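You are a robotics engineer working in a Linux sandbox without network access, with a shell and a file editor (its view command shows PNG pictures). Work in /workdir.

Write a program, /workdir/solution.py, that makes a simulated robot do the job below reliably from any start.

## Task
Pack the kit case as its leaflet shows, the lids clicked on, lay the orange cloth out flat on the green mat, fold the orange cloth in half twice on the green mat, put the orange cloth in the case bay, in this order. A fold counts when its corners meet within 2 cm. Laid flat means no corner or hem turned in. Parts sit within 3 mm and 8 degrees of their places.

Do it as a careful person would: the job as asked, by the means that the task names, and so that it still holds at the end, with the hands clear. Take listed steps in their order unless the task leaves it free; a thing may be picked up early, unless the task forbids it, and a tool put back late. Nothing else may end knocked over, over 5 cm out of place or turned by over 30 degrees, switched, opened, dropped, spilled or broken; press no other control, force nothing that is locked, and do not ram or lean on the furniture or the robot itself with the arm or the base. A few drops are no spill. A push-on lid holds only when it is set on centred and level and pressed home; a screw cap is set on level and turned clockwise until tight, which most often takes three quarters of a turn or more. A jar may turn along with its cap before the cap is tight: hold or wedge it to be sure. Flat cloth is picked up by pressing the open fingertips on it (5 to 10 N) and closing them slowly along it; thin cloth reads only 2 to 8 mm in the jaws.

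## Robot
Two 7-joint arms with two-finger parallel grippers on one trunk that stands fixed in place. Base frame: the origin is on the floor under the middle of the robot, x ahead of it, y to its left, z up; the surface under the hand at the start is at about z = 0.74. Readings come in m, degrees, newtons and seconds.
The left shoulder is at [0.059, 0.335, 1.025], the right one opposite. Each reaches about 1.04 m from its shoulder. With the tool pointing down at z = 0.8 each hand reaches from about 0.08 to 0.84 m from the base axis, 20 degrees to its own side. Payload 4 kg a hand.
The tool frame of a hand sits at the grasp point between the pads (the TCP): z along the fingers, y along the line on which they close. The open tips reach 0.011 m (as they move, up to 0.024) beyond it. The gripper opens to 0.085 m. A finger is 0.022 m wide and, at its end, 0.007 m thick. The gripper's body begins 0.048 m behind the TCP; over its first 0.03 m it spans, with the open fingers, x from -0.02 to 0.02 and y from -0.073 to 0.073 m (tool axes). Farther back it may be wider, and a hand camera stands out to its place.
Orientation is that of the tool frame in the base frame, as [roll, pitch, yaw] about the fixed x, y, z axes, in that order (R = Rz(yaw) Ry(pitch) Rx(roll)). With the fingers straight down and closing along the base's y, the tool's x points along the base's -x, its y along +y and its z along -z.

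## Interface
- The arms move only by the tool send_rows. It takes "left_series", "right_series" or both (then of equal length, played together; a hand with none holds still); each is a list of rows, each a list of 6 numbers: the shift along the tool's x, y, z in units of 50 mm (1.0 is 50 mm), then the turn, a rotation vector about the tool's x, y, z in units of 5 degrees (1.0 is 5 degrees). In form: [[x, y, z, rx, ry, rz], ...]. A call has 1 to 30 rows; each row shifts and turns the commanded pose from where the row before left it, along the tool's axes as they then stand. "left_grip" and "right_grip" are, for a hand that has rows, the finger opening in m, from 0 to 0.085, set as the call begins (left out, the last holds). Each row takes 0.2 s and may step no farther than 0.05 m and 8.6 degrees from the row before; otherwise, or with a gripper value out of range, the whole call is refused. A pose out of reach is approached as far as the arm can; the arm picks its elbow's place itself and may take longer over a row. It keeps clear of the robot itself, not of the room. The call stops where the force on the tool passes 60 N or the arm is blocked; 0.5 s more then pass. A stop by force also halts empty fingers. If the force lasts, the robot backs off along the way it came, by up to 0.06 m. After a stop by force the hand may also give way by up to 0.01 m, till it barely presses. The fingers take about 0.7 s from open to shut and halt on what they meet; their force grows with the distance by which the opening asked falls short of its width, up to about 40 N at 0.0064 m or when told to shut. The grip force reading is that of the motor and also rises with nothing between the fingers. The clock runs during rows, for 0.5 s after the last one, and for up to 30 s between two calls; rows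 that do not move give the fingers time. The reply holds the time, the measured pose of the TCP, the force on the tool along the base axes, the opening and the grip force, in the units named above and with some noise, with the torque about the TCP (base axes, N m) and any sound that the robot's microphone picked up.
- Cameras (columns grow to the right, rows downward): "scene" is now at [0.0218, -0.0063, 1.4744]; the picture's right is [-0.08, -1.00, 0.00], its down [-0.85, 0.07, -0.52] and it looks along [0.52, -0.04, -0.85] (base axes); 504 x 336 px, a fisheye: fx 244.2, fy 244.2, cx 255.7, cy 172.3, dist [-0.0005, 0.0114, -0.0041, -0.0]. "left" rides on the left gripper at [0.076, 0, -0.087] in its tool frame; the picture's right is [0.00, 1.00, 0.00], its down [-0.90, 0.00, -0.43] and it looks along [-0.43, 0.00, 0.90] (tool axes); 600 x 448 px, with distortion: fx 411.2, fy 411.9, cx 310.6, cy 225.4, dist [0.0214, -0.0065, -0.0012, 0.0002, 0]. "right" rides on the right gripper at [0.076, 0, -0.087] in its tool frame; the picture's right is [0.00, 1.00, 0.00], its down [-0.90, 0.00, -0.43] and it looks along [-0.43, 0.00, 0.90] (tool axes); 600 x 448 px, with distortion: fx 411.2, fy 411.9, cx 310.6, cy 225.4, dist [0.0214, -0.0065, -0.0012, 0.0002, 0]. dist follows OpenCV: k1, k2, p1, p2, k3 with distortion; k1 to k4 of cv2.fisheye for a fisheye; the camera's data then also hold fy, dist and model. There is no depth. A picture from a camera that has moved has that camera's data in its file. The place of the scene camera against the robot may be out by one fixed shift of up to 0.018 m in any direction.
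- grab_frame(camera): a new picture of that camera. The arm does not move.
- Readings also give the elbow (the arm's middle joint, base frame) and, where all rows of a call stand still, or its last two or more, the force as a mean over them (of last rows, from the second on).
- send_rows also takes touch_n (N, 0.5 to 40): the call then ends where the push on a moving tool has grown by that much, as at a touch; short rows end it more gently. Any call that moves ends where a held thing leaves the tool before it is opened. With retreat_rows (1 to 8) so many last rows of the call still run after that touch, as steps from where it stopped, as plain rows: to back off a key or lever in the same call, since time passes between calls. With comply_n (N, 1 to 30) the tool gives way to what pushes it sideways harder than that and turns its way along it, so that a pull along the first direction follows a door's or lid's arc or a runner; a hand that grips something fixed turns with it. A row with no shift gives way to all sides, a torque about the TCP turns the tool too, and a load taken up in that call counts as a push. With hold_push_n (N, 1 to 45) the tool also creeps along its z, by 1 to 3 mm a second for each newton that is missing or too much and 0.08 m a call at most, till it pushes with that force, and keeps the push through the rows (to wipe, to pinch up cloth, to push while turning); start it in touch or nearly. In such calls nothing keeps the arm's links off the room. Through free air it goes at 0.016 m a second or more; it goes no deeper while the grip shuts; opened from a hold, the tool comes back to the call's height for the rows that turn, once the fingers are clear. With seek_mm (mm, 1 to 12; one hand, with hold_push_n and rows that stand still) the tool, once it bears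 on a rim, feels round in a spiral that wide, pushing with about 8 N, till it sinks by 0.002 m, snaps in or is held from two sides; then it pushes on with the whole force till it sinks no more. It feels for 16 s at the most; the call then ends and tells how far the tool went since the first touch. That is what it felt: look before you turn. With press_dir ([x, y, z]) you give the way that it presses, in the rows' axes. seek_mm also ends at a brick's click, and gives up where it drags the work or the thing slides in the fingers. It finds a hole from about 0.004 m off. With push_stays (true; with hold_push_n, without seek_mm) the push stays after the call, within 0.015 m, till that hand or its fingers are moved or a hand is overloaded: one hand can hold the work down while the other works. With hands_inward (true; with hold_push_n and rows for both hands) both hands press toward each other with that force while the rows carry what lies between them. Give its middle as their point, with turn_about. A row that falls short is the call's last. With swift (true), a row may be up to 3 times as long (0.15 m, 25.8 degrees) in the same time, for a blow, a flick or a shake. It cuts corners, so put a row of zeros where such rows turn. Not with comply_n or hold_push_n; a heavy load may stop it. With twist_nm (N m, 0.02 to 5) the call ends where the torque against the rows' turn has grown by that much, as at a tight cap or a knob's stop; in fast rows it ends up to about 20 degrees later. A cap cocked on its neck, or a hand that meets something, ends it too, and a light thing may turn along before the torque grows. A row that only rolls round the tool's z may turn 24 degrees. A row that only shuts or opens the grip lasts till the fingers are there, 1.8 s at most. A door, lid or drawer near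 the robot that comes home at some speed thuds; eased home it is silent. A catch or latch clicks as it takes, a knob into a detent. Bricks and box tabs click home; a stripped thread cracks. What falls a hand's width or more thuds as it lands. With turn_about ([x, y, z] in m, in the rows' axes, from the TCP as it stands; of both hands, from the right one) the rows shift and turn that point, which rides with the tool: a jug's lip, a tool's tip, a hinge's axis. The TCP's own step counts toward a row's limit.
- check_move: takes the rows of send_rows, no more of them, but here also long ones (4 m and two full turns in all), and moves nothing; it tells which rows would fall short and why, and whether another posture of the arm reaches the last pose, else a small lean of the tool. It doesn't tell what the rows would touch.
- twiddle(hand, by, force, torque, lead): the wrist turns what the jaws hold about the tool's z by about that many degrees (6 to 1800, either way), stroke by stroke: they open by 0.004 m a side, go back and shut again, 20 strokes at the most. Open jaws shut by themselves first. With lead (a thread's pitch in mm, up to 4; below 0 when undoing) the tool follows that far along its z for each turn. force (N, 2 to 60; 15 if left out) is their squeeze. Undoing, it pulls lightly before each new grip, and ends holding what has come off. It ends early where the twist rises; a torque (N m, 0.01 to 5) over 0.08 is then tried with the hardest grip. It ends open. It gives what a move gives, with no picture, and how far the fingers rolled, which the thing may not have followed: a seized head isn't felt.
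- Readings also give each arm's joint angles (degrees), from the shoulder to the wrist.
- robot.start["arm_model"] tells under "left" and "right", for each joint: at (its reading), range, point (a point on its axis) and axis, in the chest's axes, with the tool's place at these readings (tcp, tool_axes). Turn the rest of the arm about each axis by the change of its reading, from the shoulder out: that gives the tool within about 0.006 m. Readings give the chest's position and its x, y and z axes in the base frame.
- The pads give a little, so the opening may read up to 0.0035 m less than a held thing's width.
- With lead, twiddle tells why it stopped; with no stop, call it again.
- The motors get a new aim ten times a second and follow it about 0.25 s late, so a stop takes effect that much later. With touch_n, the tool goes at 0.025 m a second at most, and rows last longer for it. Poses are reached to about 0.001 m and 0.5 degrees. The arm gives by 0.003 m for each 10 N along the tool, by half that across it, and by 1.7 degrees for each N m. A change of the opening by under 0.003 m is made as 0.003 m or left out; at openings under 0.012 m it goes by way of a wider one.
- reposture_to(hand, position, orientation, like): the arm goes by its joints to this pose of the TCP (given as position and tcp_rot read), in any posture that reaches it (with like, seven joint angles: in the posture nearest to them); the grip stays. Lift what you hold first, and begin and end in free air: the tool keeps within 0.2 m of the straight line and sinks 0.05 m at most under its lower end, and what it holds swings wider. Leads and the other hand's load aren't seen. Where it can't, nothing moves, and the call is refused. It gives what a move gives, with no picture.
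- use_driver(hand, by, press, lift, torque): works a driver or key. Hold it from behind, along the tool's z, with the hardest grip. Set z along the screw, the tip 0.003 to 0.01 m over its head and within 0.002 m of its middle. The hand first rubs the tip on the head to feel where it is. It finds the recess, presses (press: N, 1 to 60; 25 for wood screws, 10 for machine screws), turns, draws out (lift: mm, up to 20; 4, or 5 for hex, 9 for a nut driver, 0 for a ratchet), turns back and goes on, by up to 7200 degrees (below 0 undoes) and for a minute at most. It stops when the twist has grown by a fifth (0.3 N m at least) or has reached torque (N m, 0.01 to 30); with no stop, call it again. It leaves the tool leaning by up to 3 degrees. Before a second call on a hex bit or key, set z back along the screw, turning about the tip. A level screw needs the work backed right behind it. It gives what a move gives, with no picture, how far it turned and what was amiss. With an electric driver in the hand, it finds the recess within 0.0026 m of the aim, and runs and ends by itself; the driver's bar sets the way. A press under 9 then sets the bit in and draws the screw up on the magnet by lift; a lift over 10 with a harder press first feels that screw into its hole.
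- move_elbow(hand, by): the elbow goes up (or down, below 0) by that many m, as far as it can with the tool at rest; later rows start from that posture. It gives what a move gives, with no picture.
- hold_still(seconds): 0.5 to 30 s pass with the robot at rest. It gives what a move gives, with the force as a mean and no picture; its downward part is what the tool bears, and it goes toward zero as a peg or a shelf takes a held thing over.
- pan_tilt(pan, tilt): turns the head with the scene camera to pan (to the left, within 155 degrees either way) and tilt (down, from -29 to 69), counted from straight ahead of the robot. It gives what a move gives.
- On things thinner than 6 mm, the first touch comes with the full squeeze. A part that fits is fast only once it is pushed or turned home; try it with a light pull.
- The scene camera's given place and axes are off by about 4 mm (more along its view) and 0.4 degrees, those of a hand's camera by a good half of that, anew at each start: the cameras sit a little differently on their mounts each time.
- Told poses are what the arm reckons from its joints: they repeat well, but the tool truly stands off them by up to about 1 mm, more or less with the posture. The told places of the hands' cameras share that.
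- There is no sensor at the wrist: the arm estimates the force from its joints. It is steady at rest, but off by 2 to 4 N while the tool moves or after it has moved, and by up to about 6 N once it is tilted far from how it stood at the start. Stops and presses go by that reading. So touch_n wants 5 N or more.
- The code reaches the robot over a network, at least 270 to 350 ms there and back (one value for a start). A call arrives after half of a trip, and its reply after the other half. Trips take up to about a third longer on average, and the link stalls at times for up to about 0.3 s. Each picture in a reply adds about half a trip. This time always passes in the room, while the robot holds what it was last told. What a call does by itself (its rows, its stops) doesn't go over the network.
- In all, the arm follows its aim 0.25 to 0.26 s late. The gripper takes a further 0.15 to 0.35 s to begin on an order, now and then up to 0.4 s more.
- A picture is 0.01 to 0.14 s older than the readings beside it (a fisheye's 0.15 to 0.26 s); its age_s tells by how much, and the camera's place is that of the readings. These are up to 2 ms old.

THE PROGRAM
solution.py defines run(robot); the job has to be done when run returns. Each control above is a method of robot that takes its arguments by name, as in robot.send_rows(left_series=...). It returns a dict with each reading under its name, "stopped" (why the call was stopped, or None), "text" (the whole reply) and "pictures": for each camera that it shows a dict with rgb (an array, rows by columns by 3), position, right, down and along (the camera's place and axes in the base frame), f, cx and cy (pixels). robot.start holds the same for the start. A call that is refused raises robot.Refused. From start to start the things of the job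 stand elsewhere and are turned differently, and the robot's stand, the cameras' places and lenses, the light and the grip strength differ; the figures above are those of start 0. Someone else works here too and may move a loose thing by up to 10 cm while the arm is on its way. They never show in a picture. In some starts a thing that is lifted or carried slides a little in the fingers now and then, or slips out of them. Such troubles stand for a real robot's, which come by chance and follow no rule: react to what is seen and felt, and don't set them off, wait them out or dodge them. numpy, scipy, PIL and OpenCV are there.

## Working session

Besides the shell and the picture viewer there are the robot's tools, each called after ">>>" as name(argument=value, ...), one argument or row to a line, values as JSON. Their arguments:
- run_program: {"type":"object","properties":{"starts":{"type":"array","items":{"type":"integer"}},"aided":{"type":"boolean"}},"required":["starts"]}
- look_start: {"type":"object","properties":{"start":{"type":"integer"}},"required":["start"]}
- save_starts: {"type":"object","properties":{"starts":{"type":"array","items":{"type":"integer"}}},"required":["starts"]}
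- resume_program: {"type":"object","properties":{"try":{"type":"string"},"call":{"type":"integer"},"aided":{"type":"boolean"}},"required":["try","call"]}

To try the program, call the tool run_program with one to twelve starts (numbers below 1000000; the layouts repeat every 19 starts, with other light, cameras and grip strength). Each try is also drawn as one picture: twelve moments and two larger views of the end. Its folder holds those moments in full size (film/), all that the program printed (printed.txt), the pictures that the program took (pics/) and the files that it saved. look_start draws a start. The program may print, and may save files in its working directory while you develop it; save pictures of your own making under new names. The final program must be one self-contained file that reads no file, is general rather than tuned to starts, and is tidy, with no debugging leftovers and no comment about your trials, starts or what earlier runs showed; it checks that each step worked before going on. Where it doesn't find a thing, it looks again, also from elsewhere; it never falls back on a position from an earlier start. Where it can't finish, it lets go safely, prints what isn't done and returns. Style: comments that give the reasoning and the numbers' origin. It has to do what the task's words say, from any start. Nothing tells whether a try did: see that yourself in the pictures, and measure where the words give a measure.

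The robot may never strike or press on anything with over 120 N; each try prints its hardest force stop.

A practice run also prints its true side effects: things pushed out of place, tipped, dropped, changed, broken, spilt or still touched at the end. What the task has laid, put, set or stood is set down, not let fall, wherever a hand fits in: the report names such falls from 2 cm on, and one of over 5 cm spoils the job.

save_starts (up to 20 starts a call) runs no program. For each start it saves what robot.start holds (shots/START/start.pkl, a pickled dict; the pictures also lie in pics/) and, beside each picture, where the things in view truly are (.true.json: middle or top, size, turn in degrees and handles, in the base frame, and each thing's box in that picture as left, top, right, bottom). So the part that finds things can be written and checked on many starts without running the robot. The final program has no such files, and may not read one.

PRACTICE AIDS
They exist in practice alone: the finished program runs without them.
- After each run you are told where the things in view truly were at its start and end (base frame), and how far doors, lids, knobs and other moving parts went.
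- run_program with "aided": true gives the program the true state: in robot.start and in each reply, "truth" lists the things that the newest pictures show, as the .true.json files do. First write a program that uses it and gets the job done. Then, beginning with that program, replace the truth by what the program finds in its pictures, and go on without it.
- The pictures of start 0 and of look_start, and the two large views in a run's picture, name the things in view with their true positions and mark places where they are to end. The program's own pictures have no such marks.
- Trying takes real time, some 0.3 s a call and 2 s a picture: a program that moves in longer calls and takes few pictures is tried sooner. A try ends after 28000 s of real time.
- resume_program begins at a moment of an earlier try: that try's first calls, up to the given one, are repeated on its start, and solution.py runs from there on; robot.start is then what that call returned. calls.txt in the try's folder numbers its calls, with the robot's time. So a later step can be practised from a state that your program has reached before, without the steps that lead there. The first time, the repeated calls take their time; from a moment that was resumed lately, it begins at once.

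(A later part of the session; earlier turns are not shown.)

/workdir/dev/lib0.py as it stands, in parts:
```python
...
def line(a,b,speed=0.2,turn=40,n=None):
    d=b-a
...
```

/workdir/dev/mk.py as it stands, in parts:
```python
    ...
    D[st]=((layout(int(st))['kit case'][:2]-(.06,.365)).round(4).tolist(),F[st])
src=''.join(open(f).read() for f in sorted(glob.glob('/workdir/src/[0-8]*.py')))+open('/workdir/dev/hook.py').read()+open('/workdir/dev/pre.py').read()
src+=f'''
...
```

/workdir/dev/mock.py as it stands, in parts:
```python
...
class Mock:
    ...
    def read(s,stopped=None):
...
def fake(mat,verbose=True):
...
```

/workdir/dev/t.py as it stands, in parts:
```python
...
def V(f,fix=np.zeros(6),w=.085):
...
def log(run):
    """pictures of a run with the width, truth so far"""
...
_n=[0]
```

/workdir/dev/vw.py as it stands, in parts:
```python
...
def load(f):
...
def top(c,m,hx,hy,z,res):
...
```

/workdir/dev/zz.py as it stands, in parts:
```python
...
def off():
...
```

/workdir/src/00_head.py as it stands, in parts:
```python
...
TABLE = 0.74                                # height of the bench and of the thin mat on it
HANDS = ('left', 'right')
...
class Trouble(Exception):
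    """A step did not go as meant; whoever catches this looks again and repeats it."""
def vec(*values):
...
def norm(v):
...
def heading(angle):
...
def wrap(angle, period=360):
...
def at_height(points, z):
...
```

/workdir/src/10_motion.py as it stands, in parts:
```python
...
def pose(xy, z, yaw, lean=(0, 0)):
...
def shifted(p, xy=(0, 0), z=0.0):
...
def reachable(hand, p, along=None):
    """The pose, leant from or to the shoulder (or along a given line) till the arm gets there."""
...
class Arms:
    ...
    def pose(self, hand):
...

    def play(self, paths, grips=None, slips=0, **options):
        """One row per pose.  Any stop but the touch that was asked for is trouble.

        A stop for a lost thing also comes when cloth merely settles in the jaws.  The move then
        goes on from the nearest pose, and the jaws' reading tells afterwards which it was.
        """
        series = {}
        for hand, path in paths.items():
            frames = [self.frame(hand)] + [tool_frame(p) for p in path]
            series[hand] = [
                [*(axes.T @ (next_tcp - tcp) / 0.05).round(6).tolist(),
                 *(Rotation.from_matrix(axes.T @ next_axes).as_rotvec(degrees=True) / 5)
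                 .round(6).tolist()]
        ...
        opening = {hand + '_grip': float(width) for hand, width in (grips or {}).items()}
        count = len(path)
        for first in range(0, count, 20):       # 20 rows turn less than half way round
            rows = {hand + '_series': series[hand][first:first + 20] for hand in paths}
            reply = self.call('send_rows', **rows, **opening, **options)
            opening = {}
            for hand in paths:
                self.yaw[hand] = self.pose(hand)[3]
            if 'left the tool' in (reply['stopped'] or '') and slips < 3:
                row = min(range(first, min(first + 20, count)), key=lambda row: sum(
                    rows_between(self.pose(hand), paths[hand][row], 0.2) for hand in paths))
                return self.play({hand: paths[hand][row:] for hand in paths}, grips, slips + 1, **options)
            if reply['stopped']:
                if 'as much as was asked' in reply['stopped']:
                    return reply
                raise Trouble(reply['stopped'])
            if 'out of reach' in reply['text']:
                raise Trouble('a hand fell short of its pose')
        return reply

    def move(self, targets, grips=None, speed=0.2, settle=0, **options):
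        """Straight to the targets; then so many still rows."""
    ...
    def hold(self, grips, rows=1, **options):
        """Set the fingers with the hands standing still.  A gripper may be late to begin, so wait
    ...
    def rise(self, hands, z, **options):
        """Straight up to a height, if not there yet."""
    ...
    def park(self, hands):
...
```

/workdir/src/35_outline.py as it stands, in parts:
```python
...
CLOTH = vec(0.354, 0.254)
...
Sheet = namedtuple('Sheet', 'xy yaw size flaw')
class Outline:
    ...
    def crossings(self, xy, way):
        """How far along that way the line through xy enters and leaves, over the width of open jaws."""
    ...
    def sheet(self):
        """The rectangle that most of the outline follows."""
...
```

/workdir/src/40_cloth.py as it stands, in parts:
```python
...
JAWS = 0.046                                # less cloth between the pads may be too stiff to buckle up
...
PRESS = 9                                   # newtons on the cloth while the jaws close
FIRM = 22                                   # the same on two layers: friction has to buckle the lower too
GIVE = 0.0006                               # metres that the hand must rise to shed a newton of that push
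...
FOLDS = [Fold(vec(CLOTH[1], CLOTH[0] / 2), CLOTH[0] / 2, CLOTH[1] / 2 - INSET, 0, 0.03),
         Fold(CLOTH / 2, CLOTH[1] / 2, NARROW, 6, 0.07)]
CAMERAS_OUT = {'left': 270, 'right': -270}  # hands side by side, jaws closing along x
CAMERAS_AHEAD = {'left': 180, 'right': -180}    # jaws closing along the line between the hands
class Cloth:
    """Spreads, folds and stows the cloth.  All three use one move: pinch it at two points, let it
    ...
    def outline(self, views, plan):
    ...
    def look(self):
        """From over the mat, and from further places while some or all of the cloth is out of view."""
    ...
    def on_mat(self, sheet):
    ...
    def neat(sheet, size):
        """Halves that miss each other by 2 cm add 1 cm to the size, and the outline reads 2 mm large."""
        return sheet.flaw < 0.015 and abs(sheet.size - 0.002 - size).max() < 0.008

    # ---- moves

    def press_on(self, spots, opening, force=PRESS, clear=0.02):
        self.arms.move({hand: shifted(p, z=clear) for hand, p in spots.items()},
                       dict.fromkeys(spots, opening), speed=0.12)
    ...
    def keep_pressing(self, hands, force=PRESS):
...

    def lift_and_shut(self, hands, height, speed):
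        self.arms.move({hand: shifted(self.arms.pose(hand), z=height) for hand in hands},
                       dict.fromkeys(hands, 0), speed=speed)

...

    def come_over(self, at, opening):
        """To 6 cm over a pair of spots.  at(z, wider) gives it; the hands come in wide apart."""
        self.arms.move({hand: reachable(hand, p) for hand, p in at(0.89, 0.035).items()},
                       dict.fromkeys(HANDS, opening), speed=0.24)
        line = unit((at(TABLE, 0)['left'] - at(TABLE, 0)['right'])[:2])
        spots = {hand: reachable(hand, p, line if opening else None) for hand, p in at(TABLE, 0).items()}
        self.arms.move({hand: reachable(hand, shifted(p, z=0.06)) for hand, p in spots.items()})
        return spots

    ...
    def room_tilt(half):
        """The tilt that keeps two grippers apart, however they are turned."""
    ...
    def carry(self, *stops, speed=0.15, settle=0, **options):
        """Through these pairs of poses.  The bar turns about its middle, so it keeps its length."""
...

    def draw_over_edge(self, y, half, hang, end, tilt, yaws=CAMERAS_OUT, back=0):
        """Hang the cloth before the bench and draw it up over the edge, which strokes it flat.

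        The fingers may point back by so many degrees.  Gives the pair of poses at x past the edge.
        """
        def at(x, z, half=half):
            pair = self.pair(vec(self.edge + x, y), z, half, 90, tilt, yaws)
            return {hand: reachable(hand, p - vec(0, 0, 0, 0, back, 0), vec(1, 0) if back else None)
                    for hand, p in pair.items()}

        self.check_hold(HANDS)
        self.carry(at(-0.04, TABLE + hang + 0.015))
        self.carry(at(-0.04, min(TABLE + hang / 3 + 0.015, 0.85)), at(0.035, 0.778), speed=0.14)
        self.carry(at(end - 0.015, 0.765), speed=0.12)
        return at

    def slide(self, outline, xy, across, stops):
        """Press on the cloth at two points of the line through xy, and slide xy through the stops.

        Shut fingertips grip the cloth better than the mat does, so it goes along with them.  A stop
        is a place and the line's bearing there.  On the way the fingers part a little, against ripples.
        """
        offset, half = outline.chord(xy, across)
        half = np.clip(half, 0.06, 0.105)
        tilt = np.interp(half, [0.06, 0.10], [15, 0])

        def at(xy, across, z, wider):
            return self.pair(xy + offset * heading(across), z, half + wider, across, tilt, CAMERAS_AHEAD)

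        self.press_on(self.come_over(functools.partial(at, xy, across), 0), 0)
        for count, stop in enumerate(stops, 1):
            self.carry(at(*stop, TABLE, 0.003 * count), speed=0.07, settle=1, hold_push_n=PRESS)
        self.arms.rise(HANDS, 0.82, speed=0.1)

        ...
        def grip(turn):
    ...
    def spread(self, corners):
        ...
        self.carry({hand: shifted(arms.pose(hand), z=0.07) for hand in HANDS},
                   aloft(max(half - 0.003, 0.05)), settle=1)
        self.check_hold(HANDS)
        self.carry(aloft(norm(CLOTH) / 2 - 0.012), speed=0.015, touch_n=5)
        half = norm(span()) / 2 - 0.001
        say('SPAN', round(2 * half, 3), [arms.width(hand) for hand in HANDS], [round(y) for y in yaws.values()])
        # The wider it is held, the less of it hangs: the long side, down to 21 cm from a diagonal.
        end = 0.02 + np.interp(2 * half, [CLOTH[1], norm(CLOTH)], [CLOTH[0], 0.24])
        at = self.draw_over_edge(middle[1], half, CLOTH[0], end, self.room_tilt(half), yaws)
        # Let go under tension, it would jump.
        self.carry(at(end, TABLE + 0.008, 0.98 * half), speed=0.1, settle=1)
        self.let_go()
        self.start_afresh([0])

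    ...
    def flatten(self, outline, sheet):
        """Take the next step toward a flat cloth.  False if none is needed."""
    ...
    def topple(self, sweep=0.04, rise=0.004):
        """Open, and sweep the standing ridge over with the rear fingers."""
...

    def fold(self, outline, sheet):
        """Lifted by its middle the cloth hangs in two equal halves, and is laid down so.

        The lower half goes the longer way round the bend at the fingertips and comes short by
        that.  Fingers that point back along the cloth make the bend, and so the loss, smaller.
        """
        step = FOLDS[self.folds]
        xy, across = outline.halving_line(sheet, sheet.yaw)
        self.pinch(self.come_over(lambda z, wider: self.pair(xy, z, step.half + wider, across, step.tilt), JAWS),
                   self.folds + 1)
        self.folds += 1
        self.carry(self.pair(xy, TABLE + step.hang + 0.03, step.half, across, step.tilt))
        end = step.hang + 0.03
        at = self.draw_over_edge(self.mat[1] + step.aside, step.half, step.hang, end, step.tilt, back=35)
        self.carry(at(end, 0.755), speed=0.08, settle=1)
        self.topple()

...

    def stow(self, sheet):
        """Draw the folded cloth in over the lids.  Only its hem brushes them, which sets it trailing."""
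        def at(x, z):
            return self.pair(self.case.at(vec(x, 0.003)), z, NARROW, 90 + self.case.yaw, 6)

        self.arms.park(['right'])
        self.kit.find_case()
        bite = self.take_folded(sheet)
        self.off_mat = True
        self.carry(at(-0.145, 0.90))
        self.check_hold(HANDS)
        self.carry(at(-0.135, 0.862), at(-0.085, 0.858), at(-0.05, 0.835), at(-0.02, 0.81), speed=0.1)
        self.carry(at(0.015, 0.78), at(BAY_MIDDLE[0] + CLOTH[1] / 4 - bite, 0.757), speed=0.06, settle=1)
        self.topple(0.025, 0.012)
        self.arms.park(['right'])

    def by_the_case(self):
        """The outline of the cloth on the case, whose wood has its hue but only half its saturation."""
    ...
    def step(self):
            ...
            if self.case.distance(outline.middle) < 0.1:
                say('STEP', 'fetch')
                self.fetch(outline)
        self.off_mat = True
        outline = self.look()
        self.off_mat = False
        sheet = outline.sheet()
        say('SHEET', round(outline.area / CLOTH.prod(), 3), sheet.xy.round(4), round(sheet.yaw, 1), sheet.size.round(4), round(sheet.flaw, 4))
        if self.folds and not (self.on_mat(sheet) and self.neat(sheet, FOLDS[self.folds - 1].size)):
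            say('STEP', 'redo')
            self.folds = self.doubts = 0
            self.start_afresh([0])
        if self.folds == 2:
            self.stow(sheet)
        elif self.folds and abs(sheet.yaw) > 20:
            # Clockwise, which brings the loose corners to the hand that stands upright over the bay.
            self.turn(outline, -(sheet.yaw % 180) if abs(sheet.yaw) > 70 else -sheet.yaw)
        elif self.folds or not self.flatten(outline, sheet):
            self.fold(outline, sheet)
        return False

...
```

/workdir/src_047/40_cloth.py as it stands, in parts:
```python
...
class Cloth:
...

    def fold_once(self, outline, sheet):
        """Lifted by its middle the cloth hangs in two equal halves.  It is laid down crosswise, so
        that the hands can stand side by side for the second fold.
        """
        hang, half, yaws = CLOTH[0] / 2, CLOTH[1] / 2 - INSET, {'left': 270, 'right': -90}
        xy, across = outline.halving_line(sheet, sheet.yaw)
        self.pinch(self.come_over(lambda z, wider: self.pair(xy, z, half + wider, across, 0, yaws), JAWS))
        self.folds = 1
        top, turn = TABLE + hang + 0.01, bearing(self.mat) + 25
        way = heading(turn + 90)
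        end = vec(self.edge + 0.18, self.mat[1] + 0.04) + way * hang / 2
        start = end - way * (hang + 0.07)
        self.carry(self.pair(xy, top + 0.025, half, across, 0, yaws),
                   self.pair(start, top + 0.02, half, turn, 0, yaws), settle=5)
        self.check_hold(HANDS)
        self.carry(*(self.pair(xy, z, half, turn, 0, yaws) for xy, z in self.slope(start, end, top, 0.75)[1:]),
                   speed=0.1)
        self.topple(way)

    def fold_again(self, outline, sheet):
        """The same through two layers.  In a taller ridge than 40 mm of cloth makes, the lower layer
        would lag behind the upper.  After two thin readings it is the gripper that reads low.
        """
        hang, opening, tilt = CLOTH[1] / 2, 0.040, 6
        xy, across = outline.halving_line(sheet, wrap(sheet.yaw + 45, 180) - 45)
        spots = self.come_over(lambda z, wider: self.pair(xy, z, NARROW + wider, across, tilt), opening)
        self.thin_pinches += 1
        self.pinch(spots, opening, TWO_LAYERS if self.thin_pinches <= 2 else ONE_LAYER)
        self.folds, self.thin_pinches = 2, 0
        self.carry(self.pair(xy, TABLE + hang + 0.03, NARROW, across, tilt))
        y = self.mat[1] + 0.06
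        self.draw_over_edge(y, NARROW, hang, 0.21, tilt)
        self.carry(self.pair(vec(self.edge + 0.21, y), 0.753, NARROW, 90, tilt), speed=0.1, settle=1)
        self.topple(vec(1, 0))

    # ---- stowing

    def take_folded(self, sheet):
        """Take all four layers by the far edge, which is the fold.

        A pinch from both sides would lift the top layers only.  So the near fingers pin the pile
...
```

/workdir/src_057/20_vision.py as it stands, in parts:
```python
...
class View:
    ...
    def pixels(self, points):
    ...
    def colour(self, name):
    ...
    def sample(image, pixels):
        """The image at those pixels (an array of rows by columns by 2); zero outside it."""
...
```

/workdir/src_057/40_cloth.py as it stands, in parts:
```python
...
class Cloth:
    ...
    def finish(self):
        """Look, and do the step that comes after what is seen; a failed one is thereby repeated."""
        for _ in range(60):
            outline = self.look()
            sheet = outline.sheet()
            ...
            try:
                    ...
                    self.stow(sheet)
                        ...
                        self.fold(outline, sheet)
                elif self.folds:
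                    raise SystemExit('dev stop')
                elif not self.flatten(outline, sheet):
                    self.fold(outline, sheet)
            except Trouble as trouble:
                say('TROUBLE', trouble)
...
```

View /workdir/v/a.png

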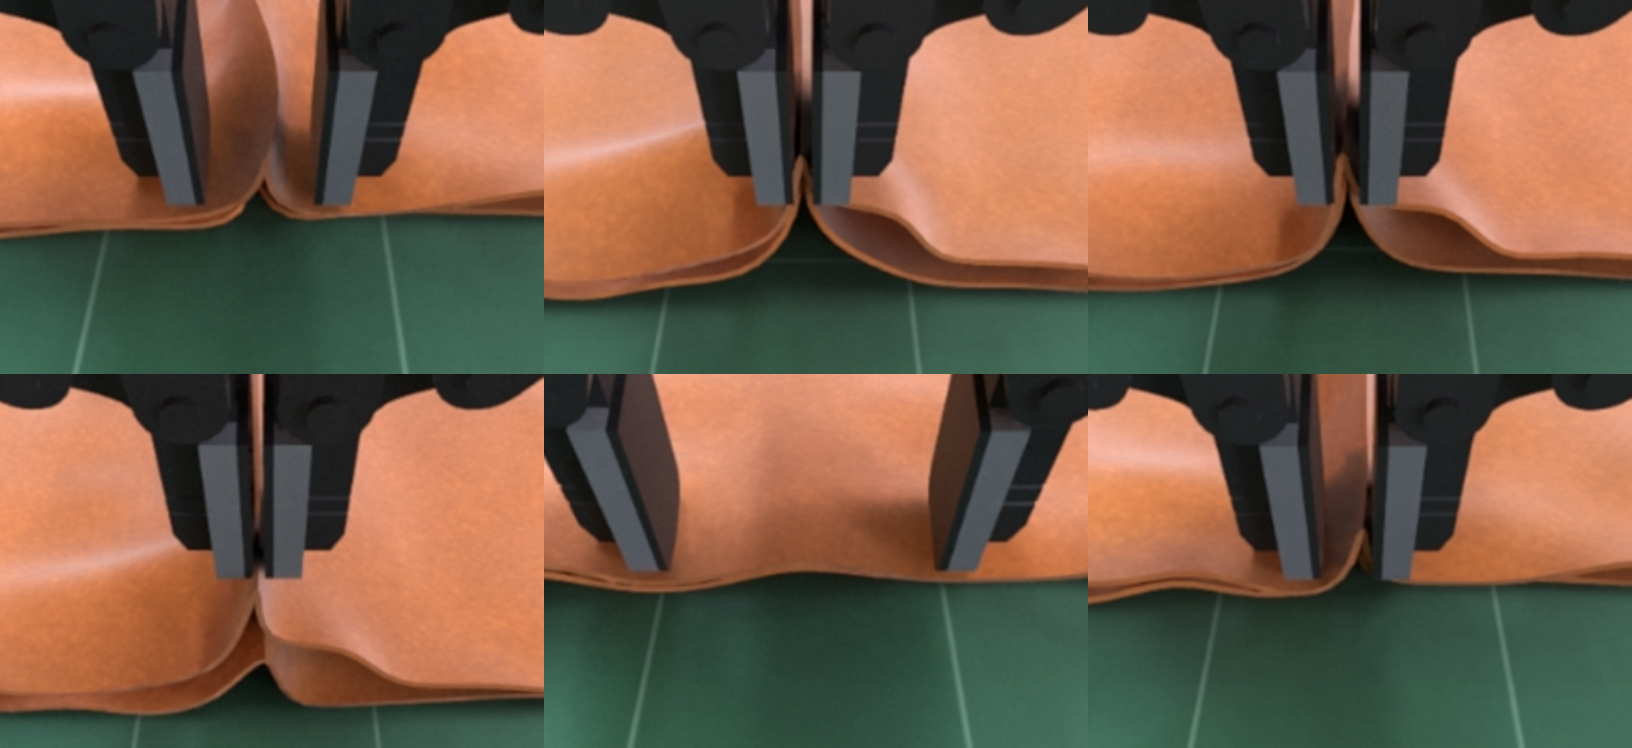

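```bash
cd /workdir; sed -n '/^5[1-9] /p;/^6[0-4] /p' runs/067_start87/log.txt | cut -c1-110; sed -n '/^class Plan/,/^def /p' src/20_vision.py; cat dev/var.py; cat dev/sum.py; cat dev/t.py
```

```text
51 l 0.4198 0.0294 0.7487 270 -18 -15 F -1.3 -4.2 1.0 w 0.0021 37.7 q 20 49 -7 92 -21 50 -100 t 659.4 395  
51 r 0.4195 -0.1194 0.7484 -270 -18 4 F -1.1 3.3 -2.3 w 0.0021 37.4 q 37 48 25 96 -33 60 -85 t 659.4 395  
52 l 0.6154 0.0298 0.7513 270 -18 -15 F -1.0 -4.7 1.5 w 0.0021 37.9 q 17 70 -3 40 -16 82 -104 t 663.5 422  
52 r 0.6163 -0.1189 0.7508 -270 -18 4 F -0.7 4.0 1.7 w 0.0024 37.2 q 23 69 26 42 -31 89 -94 t 663.5 422  
53 pic left 363_left [[0.503, 0.039, 0.745], [0.503, 0.042, 0.743], [0.436, -0.088, 0.741], [0.439, -0.085, 0.
54 l 0.6155 0.0293 0.7517 270 -18 -15 F -0.9 0.9 1.0 w 0.0119 0.0 q 17 70 -3 40 -16 82 -104 t 666.6 436  
54 r 0.6160 -0.1181 0.7519 -270 -18 4 F 0.7 0.1 -0.9 w 0.0123 0.1 q 23 69 25 42 -31 89 -94 t 666.6 436  
55 pic left 365_left [[0.503, 0.039, 0.744], [0.503, 0.042, 0.743], [0.436, -0.088, 0.741], [0.439, -0.085, 0.
56 l 0.6147 0.0324 0.7548 270 50 -15 F 1.8 -0.7 -0.3 w 0.0119 0.1 q 41 54 8 119 -16 -43 -112 t 672.1 460  
56 r 0.6148 -0.1235 0.7538 -270 50 4 F -1.5 -3.7 0.6 w 0.0119 0.0 q 32 52 1 124 -28 -46 -93 t 672.1 460  
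57 pic left 367_left [[0.504, 0.038, 0.745], [0.504, 0.041, 0.743], [0.436, -0.088, 0.741], [0.439, -0.084, 0.
58 l 0.6172 0.0308 0.7518 270 0 -15 F -0.1 -0.1 -1.2 w 0.0119 0.1 q 16 55 -9 71 -8 47 -106 t 675.6 475  
58 r 0.6174 -0.1198 0.7521 -270 0 4 F 0.4 -1.5 0.2 w 0.0119 0.0 q 25 53 13 74 -18 52 -96 t 675.6 475  
59 l 0.6229 0.0291 0.7561 270 0 -15 F 0.8 -0.5 -0.5 w 0.0301 0.0 q 16 56 -9 70 -8 48 -105 t 677.3 478  
59 r 0.6226 -0.1199 0.7560 -270 0 4 F 0.2 -1.1 0.5 w 0.0301 0.0 q 25 53 14 73 -18 54 -96 t 677.3 478  
60 l 0.6231 0.0301 0.8001 270 -0 -15 F 2.2 -0.5 -0.1 w 0.0301 0.0 q 16 52 -8 68 -8 54 -107 t 679.0 481  
60 r 0.6236 -0.1203 0.8003 -270 -0 4 F -0.8 0.6 -1.7 w 0.0301 0.0 q 25 50 14 70 -17 59 -97 t 679.0 481  
61 l 0.6172 0.0592 0.7849 270 -0 -15 F 0.2 -0.6 -1.4 w 0.07 0.1 q 13 52 -9 72 -8 51 -103 t 680.8 483  
61 r 0.6167 -0.0887 0.7842 -270 -0 4 F 0.7 0.8 -0.8 w 0.07 0.1 q 28 52 14 70 -18 58 -99 t 680.8 483  
62 pic left 373_left [[0.504, 0.038, 0.745], [0.504, 0.041, 0.743], [0.436, -0.088, 0.741], [0.439, -0.084, 0.
63 l 0.6246 0.0304 0.7900 270 -6 -15 F 0.0 0.0 0.1 w 0.07 0.0 q 15 57 -9 59 -9 63 -106 t 682.8 487  
63 r 0.6246 -0.1206 0.7903 -270 -6 4 F -1.7 0.5 -1.6 w 0.07 0.1 q 23 55 14 61 -18 69 -97 t 682.8 487  
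64 l 0.6256 0.0299 0.7457 270 -6 -15 F 1.6 0.5 -0.3 w 0.0458 0.1 q 15 61 -8 60 -10 59 -104 t 684.9 491  
64 r 0.6254 -0.1193 0.7457 -270 -6 4 F 0.5 -0.5 -1.3 w 0.0465 0.1 q 23 59 13 62 -19 64 -96 t 684.9 491  
class Plan:
    """A raster over the bench: rows run along x, columns along y."""

    def __init__(self, low, high, step):
        self.low, self.step = vec(*low), step
        self.xy = np.stack(np.meshgrid(*(np.arange(a, b, step) for a, b in zip(low, high)),
                                       indexing='ij'), -1)

    def of(self, view, image, z=TABLE):
        return view.sample(image, view.pixels(at_height(self.xy, z)))

    def place(self, points):
        """From OpenCV's (column, row) to the base frame."""
        return self.low + self.step * np.asarray(points, float)[..., ::-1]

    def cell(self, xy):
        return ((np.asarray(xy) - self.low) / self.step)[..., ::-1]

    def disc(self, radius):
        size = 2 * int(round(radius / self.step)) + 1
        return cv2.getStructuringElement(cv2.MORPH_ELLIPSE, (size, size))

    def best(self, score):
        index = np.unravel_index(np.argmax(score), score.shape)
        return self.xy[index], score[index]


def grid_rays(view):
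START=int(_os.getcwd().split('start')[-1]); PLOUGH=.024 if START in(96,100,105,108,111) else .034 if START in(98,101) else .029; MAX_REAL=2900
_say=say
def say(*a):
    _say(*a)
    if a[:1]==('STEP',): raise SystemExit('dev stop')
# dev/sum.py RUNPREFIX : one line per start: the steps, and the true corner gaps after the folds
exec(open('/workdir/dev/t.py').read())
def steps(run):
    out=[];C=None;ev=[];n=0;k=0;base=0
    for l in open(f'/workdir/runs/{run}/log.txt'):
        w=l.split()
        if not w: continue
        if w[0].isdigit(): n=int(w[0])
        if len(w)>3 and w[1]=='pic' and '[[' in l: C=np.array(eval(l[l.index('[['):l.index(']]')+2])); op=float(l[l.index(']]')+3:].split()[0])
        if w[0] in('SHEET','BAY'):
            d=lambda i,j:norm(C[i]-C[j])*1e3
            s=f'{float(w[1]):.2f}' if w[0]=='SHEET' else 'BAY'
            if op<.36 and k and w[0]=='BAY' or max(d(0,3),d(1,2))<60 and d(0,1)<150 and k: s=f'[{n}:{s} F2 {max(d(i,j) for i in range(4) for j in range(4)):.0f}]'
            elif max(d(0,3),d(1,2))<60 and k: s=f'[{n}:{s} F1 {d(0,3):.0f},{d(1,2):.0f}]'
            elif op>.95: s=f'[{n}:{s} z{(C[:,2].max()-.74)*1e3:.0f} f{float(l.split()[-1])*1e3:.0f}]'
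            out.append(s); k+=1
        if w[0]=='SPAN': out.append(f'LAY{float(w[1])*1e3:.0f}')
        if w[0]=='STEP': out.append(w[1])
        if "'push_stays'" in l: out.append('stroke')
        if w[0] in('TROUBLE','END','REFUSED'): out.append(f'<{n}:{l.strip()[8:70]}>')
        if w[0]=='PRESS': out.append(l.strip())
    return ' '.join(out)
for run in sorted(os.listdir('/workdir/runs')):
    if any(run.startswith(a) for a in sys.argv[1:]): print(run[9:],steps(run))
import glob,json,pickle,sys,os
_src=''.join(open(f).read() for f in sorted(glob.glob('/workdir/src/*.py')))
exec(compile(_src,'src','exec'))
sys.path.insert(0,'/workdir/dev')
from vw import load
from mont import mont
np.set_printoptions(precision=4,suppress=True,linewidth=200)
CAMAX=np.array([[0,1,0],[-.9023,0,-.4311],[-.4311,0,.9023]]).T
def say(*a): print(*a)
def V(f,fix=np.zeros(6),w=.085):
    c=load(f); v=View(c,fix); v.file=f
    if 'scene' not in f:
        u,_,vt=np.linalg.svd(CAMAX); ca=u@vt
        axes=v.told[1]@ca.T; tcp=v.told[0]-axes@vec(.076,0,-.087); v.hide_fingers(tcp,axes,w); v.tcp=tcp; v.tool=axes
    return v
def pics(run,cam=''): return sorted(glob.glob(f'/workdir/runs/{run}/pics/*{cam}.png'))
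def bgr(v): return v.rgb[...,::-1].copy()

import re
def log(run):
    """pictures of a run with the width, truth so far"""
    out=[];w={'l':.085,'r':.085};T={};pose_={}
    for l in open(f'/workdir/runs/{run}/log.txt'):
        t=l.split()
        if len(t)>12 and t[1] in'lr' and 'w' in t: w[t[1]]=float(t[t.index('w')+1]); pose_[t[1]]=vec(*map(float,t[2:8]))
        elif t and t[0]=='TRUTH':
            m=re.match(r'TRUTH (.*) (\[.*\]) tilt (\S+)',l)
            if m: T[m[1]]=vec(*eval(m[2]),float(m[3]))
        elif len(t)>3 and t[1]=='pic': out.append(dict(n=int(t[0]),cam=t[2],file=f'/workdir/runs/{run}/pics/{t[3].rstrip(".")}',w=w.get(t[2][0],0),T=dict(T),pose=pose_.get(t[2][0])))
    return out
def runfix(run,cam='left'): return calibrate([V(e['file']) for e in log(run) if e['cam']==cam][:4])
PARTS=[(c,k) for k in('pot','lid') for c in LEAFLET_ORDER]+[('dark','pusher')]
TN=lambda p:{'pot':'%s parts pot','lid':'%s pot lid','pusher':'%s pusher'}[p[1]]%p[0]
def layout(s):
    T={}
    for f in glob.glob(f'/workdir/shots/{s%19}/**/*.true.json',recursive=True):
        d=json.load(open(f)); d=d if isinstance(d,list) else d.get('things',d)
        for t in d: T[t['name']]=vec(*t.get('centre',t.get('top',[0,0,0])),0)
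    return T
_n=[0]
```

```bash
cd /workdir; python - <<'E'
p='src/10_motion.py'; s=open(p).read()
s=s.replace("def play(self, paths, grips=None, slips=0, **options):","def play(self, paths, grips=None, slips=3, **options):")
s=s.replace('''        goes on from the nearest pose, and the jaws' reading tells afterwards which it was.''','''        goes on from the nearest pose, so many times; the jaws' reading tells afterwards which it was.''')
s=s.replace('''            if 'left the tool' in (reply['stopped'] or '') and slips < 3:
''','''            if 'left the tool' in (reply['stopped'] or ''):
                if not slips:
                    return reply
''').replace("grips, slips + 1, **options)","grips, slips - 1, **options)")
open(p,'w').write(s)

p='src/40_cloth.py'; s=open(p).read()
a=s.index('FIRM = 22'); b=s.index('CAMERAS_OUT = ')
s=s[:a]+'''FIRM = 12                                   # the same on two layers: friction has to buckle the lower too
GIVE = 0.0006                               # metres that the hand must rise to shed a newton of that push
RIDGE = 0.0014, 0.02                        # what the jaws read on a ridge of cloth; a bare hem reads less
INSET = 0.016                               # hem to the middle of a finger, which is 22 mm wide
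NARROW = CLOTH[0] / 4 - 0.020               # half the spacing of the hands on the folded cloth
FOLDED = vec(CLOTH[1], CLOTH[0] / 2), CLOTH / 2     # its size after each fold
FLAP = 0.027                                # so much of the folded cloth is taken into the jaws
CREASE = 50
BACK = 18
'''+s[b:]
a=s.index('    def lift_and_shut'); b=s.index('    def come_over')
s=s[:a]+'''    def lift_and_shut(self, hands):
        self.arms.move({hand: shifted(self.arms.pose(hand), z=0.015) for hand in hands},
                       dict.fromkeys(hands, 0), speed=0.05)

    def holds(self, hands):
        return all(RIDGE[0] < self.arms.width(hand) < RIDGE[1] for hand in hands)

    def check_hold(self, hands):
        if not self.holds(hands):
            raise Trouble('the cloth is not in the jaws')

    def squeeze(self, force):
        """Shut on several layers.  Fingers that drag on the bench stall short of the inner ones,
        so the push is taken off first.  Any stop does that too, and more would lift them off.
        """
        arms = self.arms
        arms.move({hand: shifted(arms.pose(hand), z=GIVE * force + 0.004) for hand in HANDS},
                  speed=0.02, settle=1, slips=0)
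        arms.hold(dict.fromkeys(HANDS, 0), 2)
        say('GRIP', [arms.width(hand) for hand in HANDS])

    def undo(self, hands):
        """A bad pinch is opened under pressure, which smooths it out."""
        self.keep_pressing(hands)
        self.arms.hold(dict.fromkeys(hands, JAWS + 0.004), 3, hold_push_n=PRESS)
        raise Trouble('the pinch did not take the cloth rightly')

    def pinch(self, spots):
        """Press on the cloth and close along it.  The slow closing leaves the grip loose, so the
        last of it is a plain one.
        """
        self.press_on(spots, JAWS)
        self.arms.hold(dict.fromkeys(spots, 0.009), 2, hold_push_n=PRESS)
        self.arms.hold(dict.fromkeys(spots, 0), 2)
        say('GRIP', [self.arms.width(hand) for hand in spots])
        if not self.holds(spots):
            self.undo(spots)
        self.lift_and_shut(spots)
        self.check_hold(spots)

    def cusp(self):
        """How far the hems between the left fingers seem to recede, seen from their side.

        They do by about their height when they stand up.  A layer left flat shows a straight line.
        """
        view, p = self.eyes.look('left'), self.arms.pose('left')
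        along, outward = np.arange(-0.04, 0.0401, 0.0005), np.arange(-0.04, 0.03, 0.0003)
        points = p[:2] + along[:, None, None] * heading(p[3] + 90) - outward[:, None] * heading(p[3])
        cloth = view.sample(view.colour('cloth'), view.pixels(at_height(points, TABLE))) > 0.5
        border = np.where(cloth, outward, outward[0]).max(1)
        return np.median(border[abs(along) > 0.028]) - np.percentile(border[abs(along) < 0.003], 25)

    def pinch_both_layers(self, spots):
        """The left fingers dent the very edge of the hems, which starts both layers buckling."""
        force = FIRM + 8 * min(self.doubts, 2)
        self.press_on(spots, JAWS, force)
        self.arms.hold(dict.fromkeys(HANDS, 0.014), 2, hold_push_n=force)
        cusp = self.cusp()
        say('CUSP', round(cusp * 1000, 1), [self.arms.width(hand) for hand in HANDS])
        self.doubts += 1
        if cusp < 0.004 and self.doubts < 4:
            self.undo(HANDS)
        self.squeeze(force)
        self.lift_and_shut(HANDS)
        self.check_hold(HANDS)
        self.doubts = 0

'''+s[b:]
a=s.index('    def draw_over_edge'); b=s.index('    def slide(')
s=s[:a]+'''    def past_edge(self, y, half, tilt, yaws=CAMERAS_OUT):
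        """The pair of poses at x past the bench's edge, with the fingers pointing back or ahead."""
        def at(x, z, lean=0, half=half):
            pair = self.pair(vec(self.edge + x, y), z, half, 90, tilt, yaws)
            return {hand: reachable(hand, p + vec(0, 0, 0, 0, lean, 0), vec(1, 0) if lean else None)
                    for hand, p in pair.items()}

        return at

    def draw_over_edge(self, at, hang, end, lean=0):
        """Hang the cloth before the bench and draw it up over the edge, which strokes it flat."""
        self.check_hold(HANDS)
        self.carry(at(-0.04, TABLE + hang + 0.015, lean))
        self.carry(at(-0.04, min(TABLE + hang / 3 + 0.015, 0.85), lean), at(0.035, 0.778, lean), speed=0.14)
        self.carry(at(end - 0.015, 0.765, lean), speed=0.12)

'''+s[b:]
s=s.replace('''        at = self.draw_over_edge(middle[1], half, CLOTH[0], end, self.room_tilt(half), yaws)
''','''        at = self.past_edge(middle[1], half, self.room_tilt(half), yaws)
        self.draw_over_edge(at, CLOTH[0], end)
''').replace("at(end, TABLE + 0.008, 0.98 * half)","at(end, TABLE + 0.008, half=0.98 * half)")
a=s.index('    def fold(self'); b=s.index('    def stow(self')
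s=s[:a]+'''    def fold_once(self, outline, sheet):
        """Lifted by its middle the cloth hangs in two equal halves, and is laid down so.

        The lower half goes the longer way round the bend at the fingertips and comes short by
        that.  Fingers that point back along the cloth make the bend, and so the loss, smaller.
        """
        hang, half = CLOTH[0] / 2, CLOTH[1] / 2 - INSET
        xy, across = outline.halving_line(sheet, sheet.yaw)
        self.pinch(self.come_over(lambda z, wider: self.pair(xy, z, half + wider, across), JAWS))
        self.folds = 1
        self.carry(self.pair(xy, TABLE + hang + 0.03, half, across))
        at = self.past_edge(self.mat[1] + 0.03, half, 0)
        self.draw_over_edge(at, hang, hang + 0.03, -35)
        self.carry(at(hang + 0.03, 0.755, -35), speed=0.08, settle=1)
        self.topple()

    def fold_again(self, outline, sheet):
        """The same with two layers.  The pinch kinks the outer one outward; the fingertips skim
        the bench, which irons the kink out and leaves the pile snug.
        """
        hang, tilts = CLOTH[1] / 2, (15, 4)
        xy, across = outline.halving_line(sheet, sheet.yaw)
        right, left = vec(0.015, -0.0125) + outline.crossings(xy, across)
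        xy, half = xy + (left + right) / 2 * heading(across), (left - right) / 2
        self.pinch_both_layers(self.come_over(lambda z, wider: self.pair(xy, z, half + wider, across, tilts), JAWS))
        self.folds = 2
        say('PIC', 'pinched')
        self.carry(self.pair(xy, TABLE + hang + 0.03, half, across, tilts))
        at, end = self.past_edge(self.mat[1] + 0.05, half, tilts), max(hang + 0.05, 0.6 - self.edge)
        self.carry(at(-0.06, TABLE + hang + 0.015, -BACK))
        self.check_hold(HANDS)
        self.carry(at(-0.06, 0.753, -BACK), at(-0.02, 0.749, -BACK), speed=0.12)
        self.carry(at(0.02, 0.749, -BACK), at(end, 0.749, -BACK), speed=0.07, settle=1)
        say('PIC', 'laid')
        # Creased backward in slack jaws, the fold's edge stays a little raised for the next grip.
        self.arms.hold(dict.fromkeys(HANDS, 0.007), 3)
        self.carry(at(end, 0.749), at(end - 0.002, 0.7525, CREASE / 2), at(end - 0.003, 0.755, CREASE), settle=8)
        say('PIC', 'creased')
        self.carry(at(end, 0.753))
        self.arms.move(at(end + 0.006, 0.757), dict.fromkeys(HANDS, 0.03), speed=0.03, settle=2)
        self.arms.rise(HANDS, 0.79, speed=0.08)
        say('PIC', 'clear')

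    # ---- stowing

    def take_folded(self, sheet):
        """Take all four layers by the far edge, which is the fold.

        A pinch from both sides would lift the top layers only.  So the near fingers pin the pile
        down and stay, while the far ones plough under its edge: the hands follow the closing.
        """
        arms, across = self.arms, 90 + wrap(sheet.yaw - 90, 180)
        way, opening = heading(across - 90), FLAP + 0.009
        xy = sheet.xy + way * (CLOTH[1] / 2 - sheet.size[1] / 2 - FLAP + opening / 2)

        def at(z, wider):
            return {hand: p - vec(0, 0, 0, 0, *2 * way)
                    for hand, p in self.pair(xy, z, NARROW + wider, across, 6).items()}

        self.press_on(self.come_over(at, opening), opening)
        say('PIC', 'pinned')
        for width in np.linspace(opening, 0, 5)[1:]:
            arms.play({hand: [shifted(arms.pose(hand), -way * opening / 6)] for hand in HANDS},
                      dict.fromkeys(HANDS, width))
            if 0.012 < width < 0.02: say('PIC', 'half')
        self.squeeze(PRESS)
        if not self.holds(HANDS):
            self.topple(FLAP, 0.012)
            raise Trouble('the fingers did not get under the cloth')
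        say('PIC', 'ploughed')
        self.carry(self.pair(xy - way * opening / 2, 0.90, NARROW, across, 6))
        say('PIC', 'hang')

'''+s[b:]
s=s.replace("        bite = self.take_folded(sheet)","        self.take_folded(sheet)").replace("CLOTH[1] / 4 - bite, 0.757)","CLOTH[1] / 4 - FLAP, 0.757)")
s=s.replace('''        if self.folds and not (self.on_mat(sheet) and self.neat(sheet, FOLDS[self.folds - 1].size)):''','''        if self.folds and not (self.on_mat(sheet) and self.neat(sheet, FOLDED[self.folds - 1])):''')
s=s.replace('''        elif self.folds or not self.flatten(outline, sheet):
            self.fold(outline, sheet)
''','''        elif self.folds:
            self.fold_again(outline, sheet)
        elif not self.flatten(outline, sheet):
            self.fold_once(outline, sheet)
''')
s=s.replace('''        """Halves that miss each other by 2 cm add 1 cm to the size, and the outline reads 2 mm large."""
        return sheet.flaw < 0.015 and abs(sheet.size - 0.002 - size).max() < 0.008
''','''        """Halves that miss each other by 2 cm add 1 cm to the size, and the outline reads 2 mm large.

        A fold that stands up takes away from the size.
        """
        excess = sheet.size - 0.002 - size
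        return sheet.flaw < 0.015 and -0.008 < excess[0] < 0.008 and -0.025 < excess[1] < 0.008
''')
open(p,'w').write(s)

# hook: PIC notes
p='dev/hook.py'; s=open(p).read()
s=s.replace('''def say(*a):
    print(*a,file=_out)
''','''_EYES=[None]; _ORD=[None]
def _note(tag):
    _EYES[0].look('left'); t=TRUTH.get('orange cloth')
    if not t: return
    C=vec(*t['own_corners'])*1000
    if tag=='pinched':
        near=list(np.argsort(C[:,0])[:2]); far=list(np.argsort(C[:,0])[2:]); top=lambda i:i in _TOP[0]
        _ORD[0]=sorted(near,key=lambda i:not top(i))+sorted(far,key=top)
    if _ORD[0] is not None: C=C[_ORD[0]]
    m=C[1:3].mean(0)
    say('NOTE',_n[0],'%-9s'%tag,'at %.0f %.0f %.0f'%tuple(m),' | '.join('%3.0f %3.0f %3.0f'%tuple(p-m) for p in C),'top %.0f'%(t['top_z']*1000-740),'spread %.0f'%norm(C[:,None]-C).max())
_TOP=[(0,1)]
_fo=Cloth.fold_once
def _fold_once(self,*a):
    _EYES[0]=self.eyes
    if 'orange cloth' in TRUTH: _TOP[0]=tuple(np.argsort(vec(*TRUTH['orange cloth']['own_corners'])[:,0])[:2])
    return _fo(self,*a)
Cloth.fold_once=_fold_once
def say(*a):
    if a[:1]==('PIC',): return _note(a[1]) if 'orange cloth' in TRUTH else None
    print(*a,file=_out)
''')
open(p,'w').write(s)
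p='src/40_cloth.py'; s=open(p).read()
s=s.replace('''        self.topple(0.025, 0.012)
        self.arms.park(['right'])
''','''        self.topple(0.025, 0.012)
        say('PIC', 'bay')
        self.arms.park(['right'])
'''); open(p,'w').write(s)
E
grep -n "FOLDS\|PLOUGH\|RIDGE\|\.fold(" src/*.py
cat > dev/m3.py <<'E'
__name__='x'; exec(open('/workdir/dev/mock.py').read())
say=lambda *a:None
mat=vec(*eval(sys.argv[1])); m,c=fake(mat,len(sys.argv)>2); arms=c.arms; c.cusp=lambda:.01
class O:
    halving_line=lambda s,sheet,along:(sheet.xy,along+90); crossings=lambda s,*a:[-.088,.088]
c.fold_once(O(),Sheet(mat-(.03,0),1.,CLOTH,0)); print('f2'); c.fold_again(O(),Sheet(mat-(.03,0),2.,FOLDED[0],0)); print('stow')
c.stow(Sheet(vec(.55,mat[1]+.05),-89,CLOTH/2,0)); print('ok')
E
python dev/m3.py .535,-.265 v | sed -n '/f2/,$p' | cut -c1-130; python dev/m3.py .685,-.065
python - <<'E'
exec(open('/workdir/dev/t.py').read())
for run,n in(('063_start87',(42,44,48)),('061_start87',(44,46,50)),('067_start87',(47,))):
    fx=vec(*json.load(open('dev/fixes.json'))['87']['left'])
    for e in log(run):
        if e['n'] in n:
            c=Cloth.__new__(Cloth); v=V(e['file'],fx,e['w'])
            c.eyes=type('E',(),{'look':lambda s,h:v})(); c.arms=type('A',(),{'pose':lambda s,h:e['pose']})()
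            print(run,e['n'],e['w'],round(c.cusp()*1000,1))
E
```

```text
src/40_cloth.py:8:RIDGE = 0.0014, 0.02                        # what the jaws read on a ridge of cloth; a bare hem reads less
src/40_cloth.py:95:        return all(RIDGE[0] < self.arms.width(hand) < RIDGE[1] for hand in hands)
f2
21 36 5 l 0.501 -0.155 0.890 272 1 -15 r30 r 0.509 -0.373 0.890 -268 -0 4 r87 
22 38 3 l 0.502 -0.190 0.800 272 1 -15 r28 r 0.508 -0.338 0.800 -268 -0 4 r82 
24 41 7 l 0.502 -0.190 0.739 272 1 -15 r28 {'touch_n': 5}
25 43 7 r 0.508 -0.338 0.739 -268 -0 4 r82 {'touch_n': 5}
26 44 3 l 0.502 -0.190 0.739 272 1 -15 r28 r 0.508 -0.338 0.739 -268 -0 4 r82 {'hold_push_n': 12}
28 47 4 l 0.502 -0.190 0.750 272 1 -15 r28 r 0.508 -0.338 0.750 -268 -0 4 r82 {'slips': 0}
34 55 5 l 0.502 -0.190 0.897 272 1 -15 r28 r 0.508 -0.338 0.897 -268 -0 4 r82 
35 58 10 l 0.230 -0.141 0.882 270 -18 -15 r10 r 0.230 -0.289 0.882 -270 -18 4 r65 
36 60 8 l 0.270 -0.141 0.749 270 -18 -15 r14 r 0.270 -0.289 0.749 -270 -18 4 r68 
38 67 25 l 0.600 -0.141 0.749 270 -10 -15 r39 r 0.600 -0.289 0.749 -270 -18 4 r75 
39 69 3 l 0.600 -0.141 0.749 270 -10 -15 r39 r 0.600 -0.289 0.749 -270 -18 4 r75 
40 73 19 l 0.597 -0.141 0.755 270 50 -15 r39 r 0.597 -0.289 0.755 -270 50 4 r75 
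41 75 7 l 0.600 -0.141 0.753 270 0 -15 r39 r 0.600 -0.289 0.753 -270 0 4 r75 
42 77 4 l 0.606 -0.141 0.757 270 -0 -15 r39 r 0.606 -0.289 0.757 -270 0 4 r75 
43 79 3 l 0.606 -0.141 0.790 270 -0 -15 r39 r 0.606 -0.289 0.790 -270 0 4 r75 
stow
44 80 3 r 0.606 -0.289 0.880 -270 0 4 r75 
45 83 12 r 0.400 -0.400 1.000 -180 0 0 r159 
46 87 12 l 0.603 -0.111 0.890 271 -2 -6 r40 r 0.606 -0.318 0.890 -269 -2 6 r79 
47 88 3 l 0.603 -0.146 0.800 271 -1 -7 r38 r 0.606 -0.283 0.800 -269 -2 6 r76 
49 91 7 l 0.603 -0.146 0.739 271 -2 -6 r38 {'touch_n': 5}
50 93 6 r 0.606 -0.283 0.740 -269 -2 6 r76 {'touch_n': 5}
51 94 3 l 0.603 -0.146 0.739 271 -2 -6 r38 r 0.606 -0.283 0.740 -269 -2 6 r76 {'hold_push_n': 9}
56 100 4 l 0.579 -0.146 0.748 271 -2 -6 r36 r 0.582 -0.283 0.749 -269 -2 6 r75 {'slips': 0}
61 107 6 l 0.585 -0.146 0.900 271 1 -7 r37 r 0.588 -0.283 0.900 -269 -0 6 r75 
62 110 12 l 0.450 0.172 0.900 270 0 -6 r57 r 0.450 0.035 0.900 -270 -0 6 r37 
63 113 10 l 0.575 0.172 0.810 270 0 -6 r62 r 0.575 0.035 0.810 -270 -0 6 r44 
64 116 10 l 0.658 0.172 0.757 270 0 -6 r65 r 0.658 0.034 0.757 -270 -0 6 r48 
66 119 4 l 0.683 0.171 0.769 270 0 -6 r65 r 0.683 0.034 0.769 -270 -0 6 r49 
69 125 14 r 0.400 -0.400 1.000 -180 0 -0 r159 
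ok
f2
stow
ok
063_start87 42 0.0192 8.6
063_start87 44 0.0189 10.3
063_start87 48 0.0032 23.6
061_start87 44 0.0469 3.3
061_start87 46 0.0091 5.5
061_start87 50 0.0046 18.6
067_start87 47 0.0021 11.7
```

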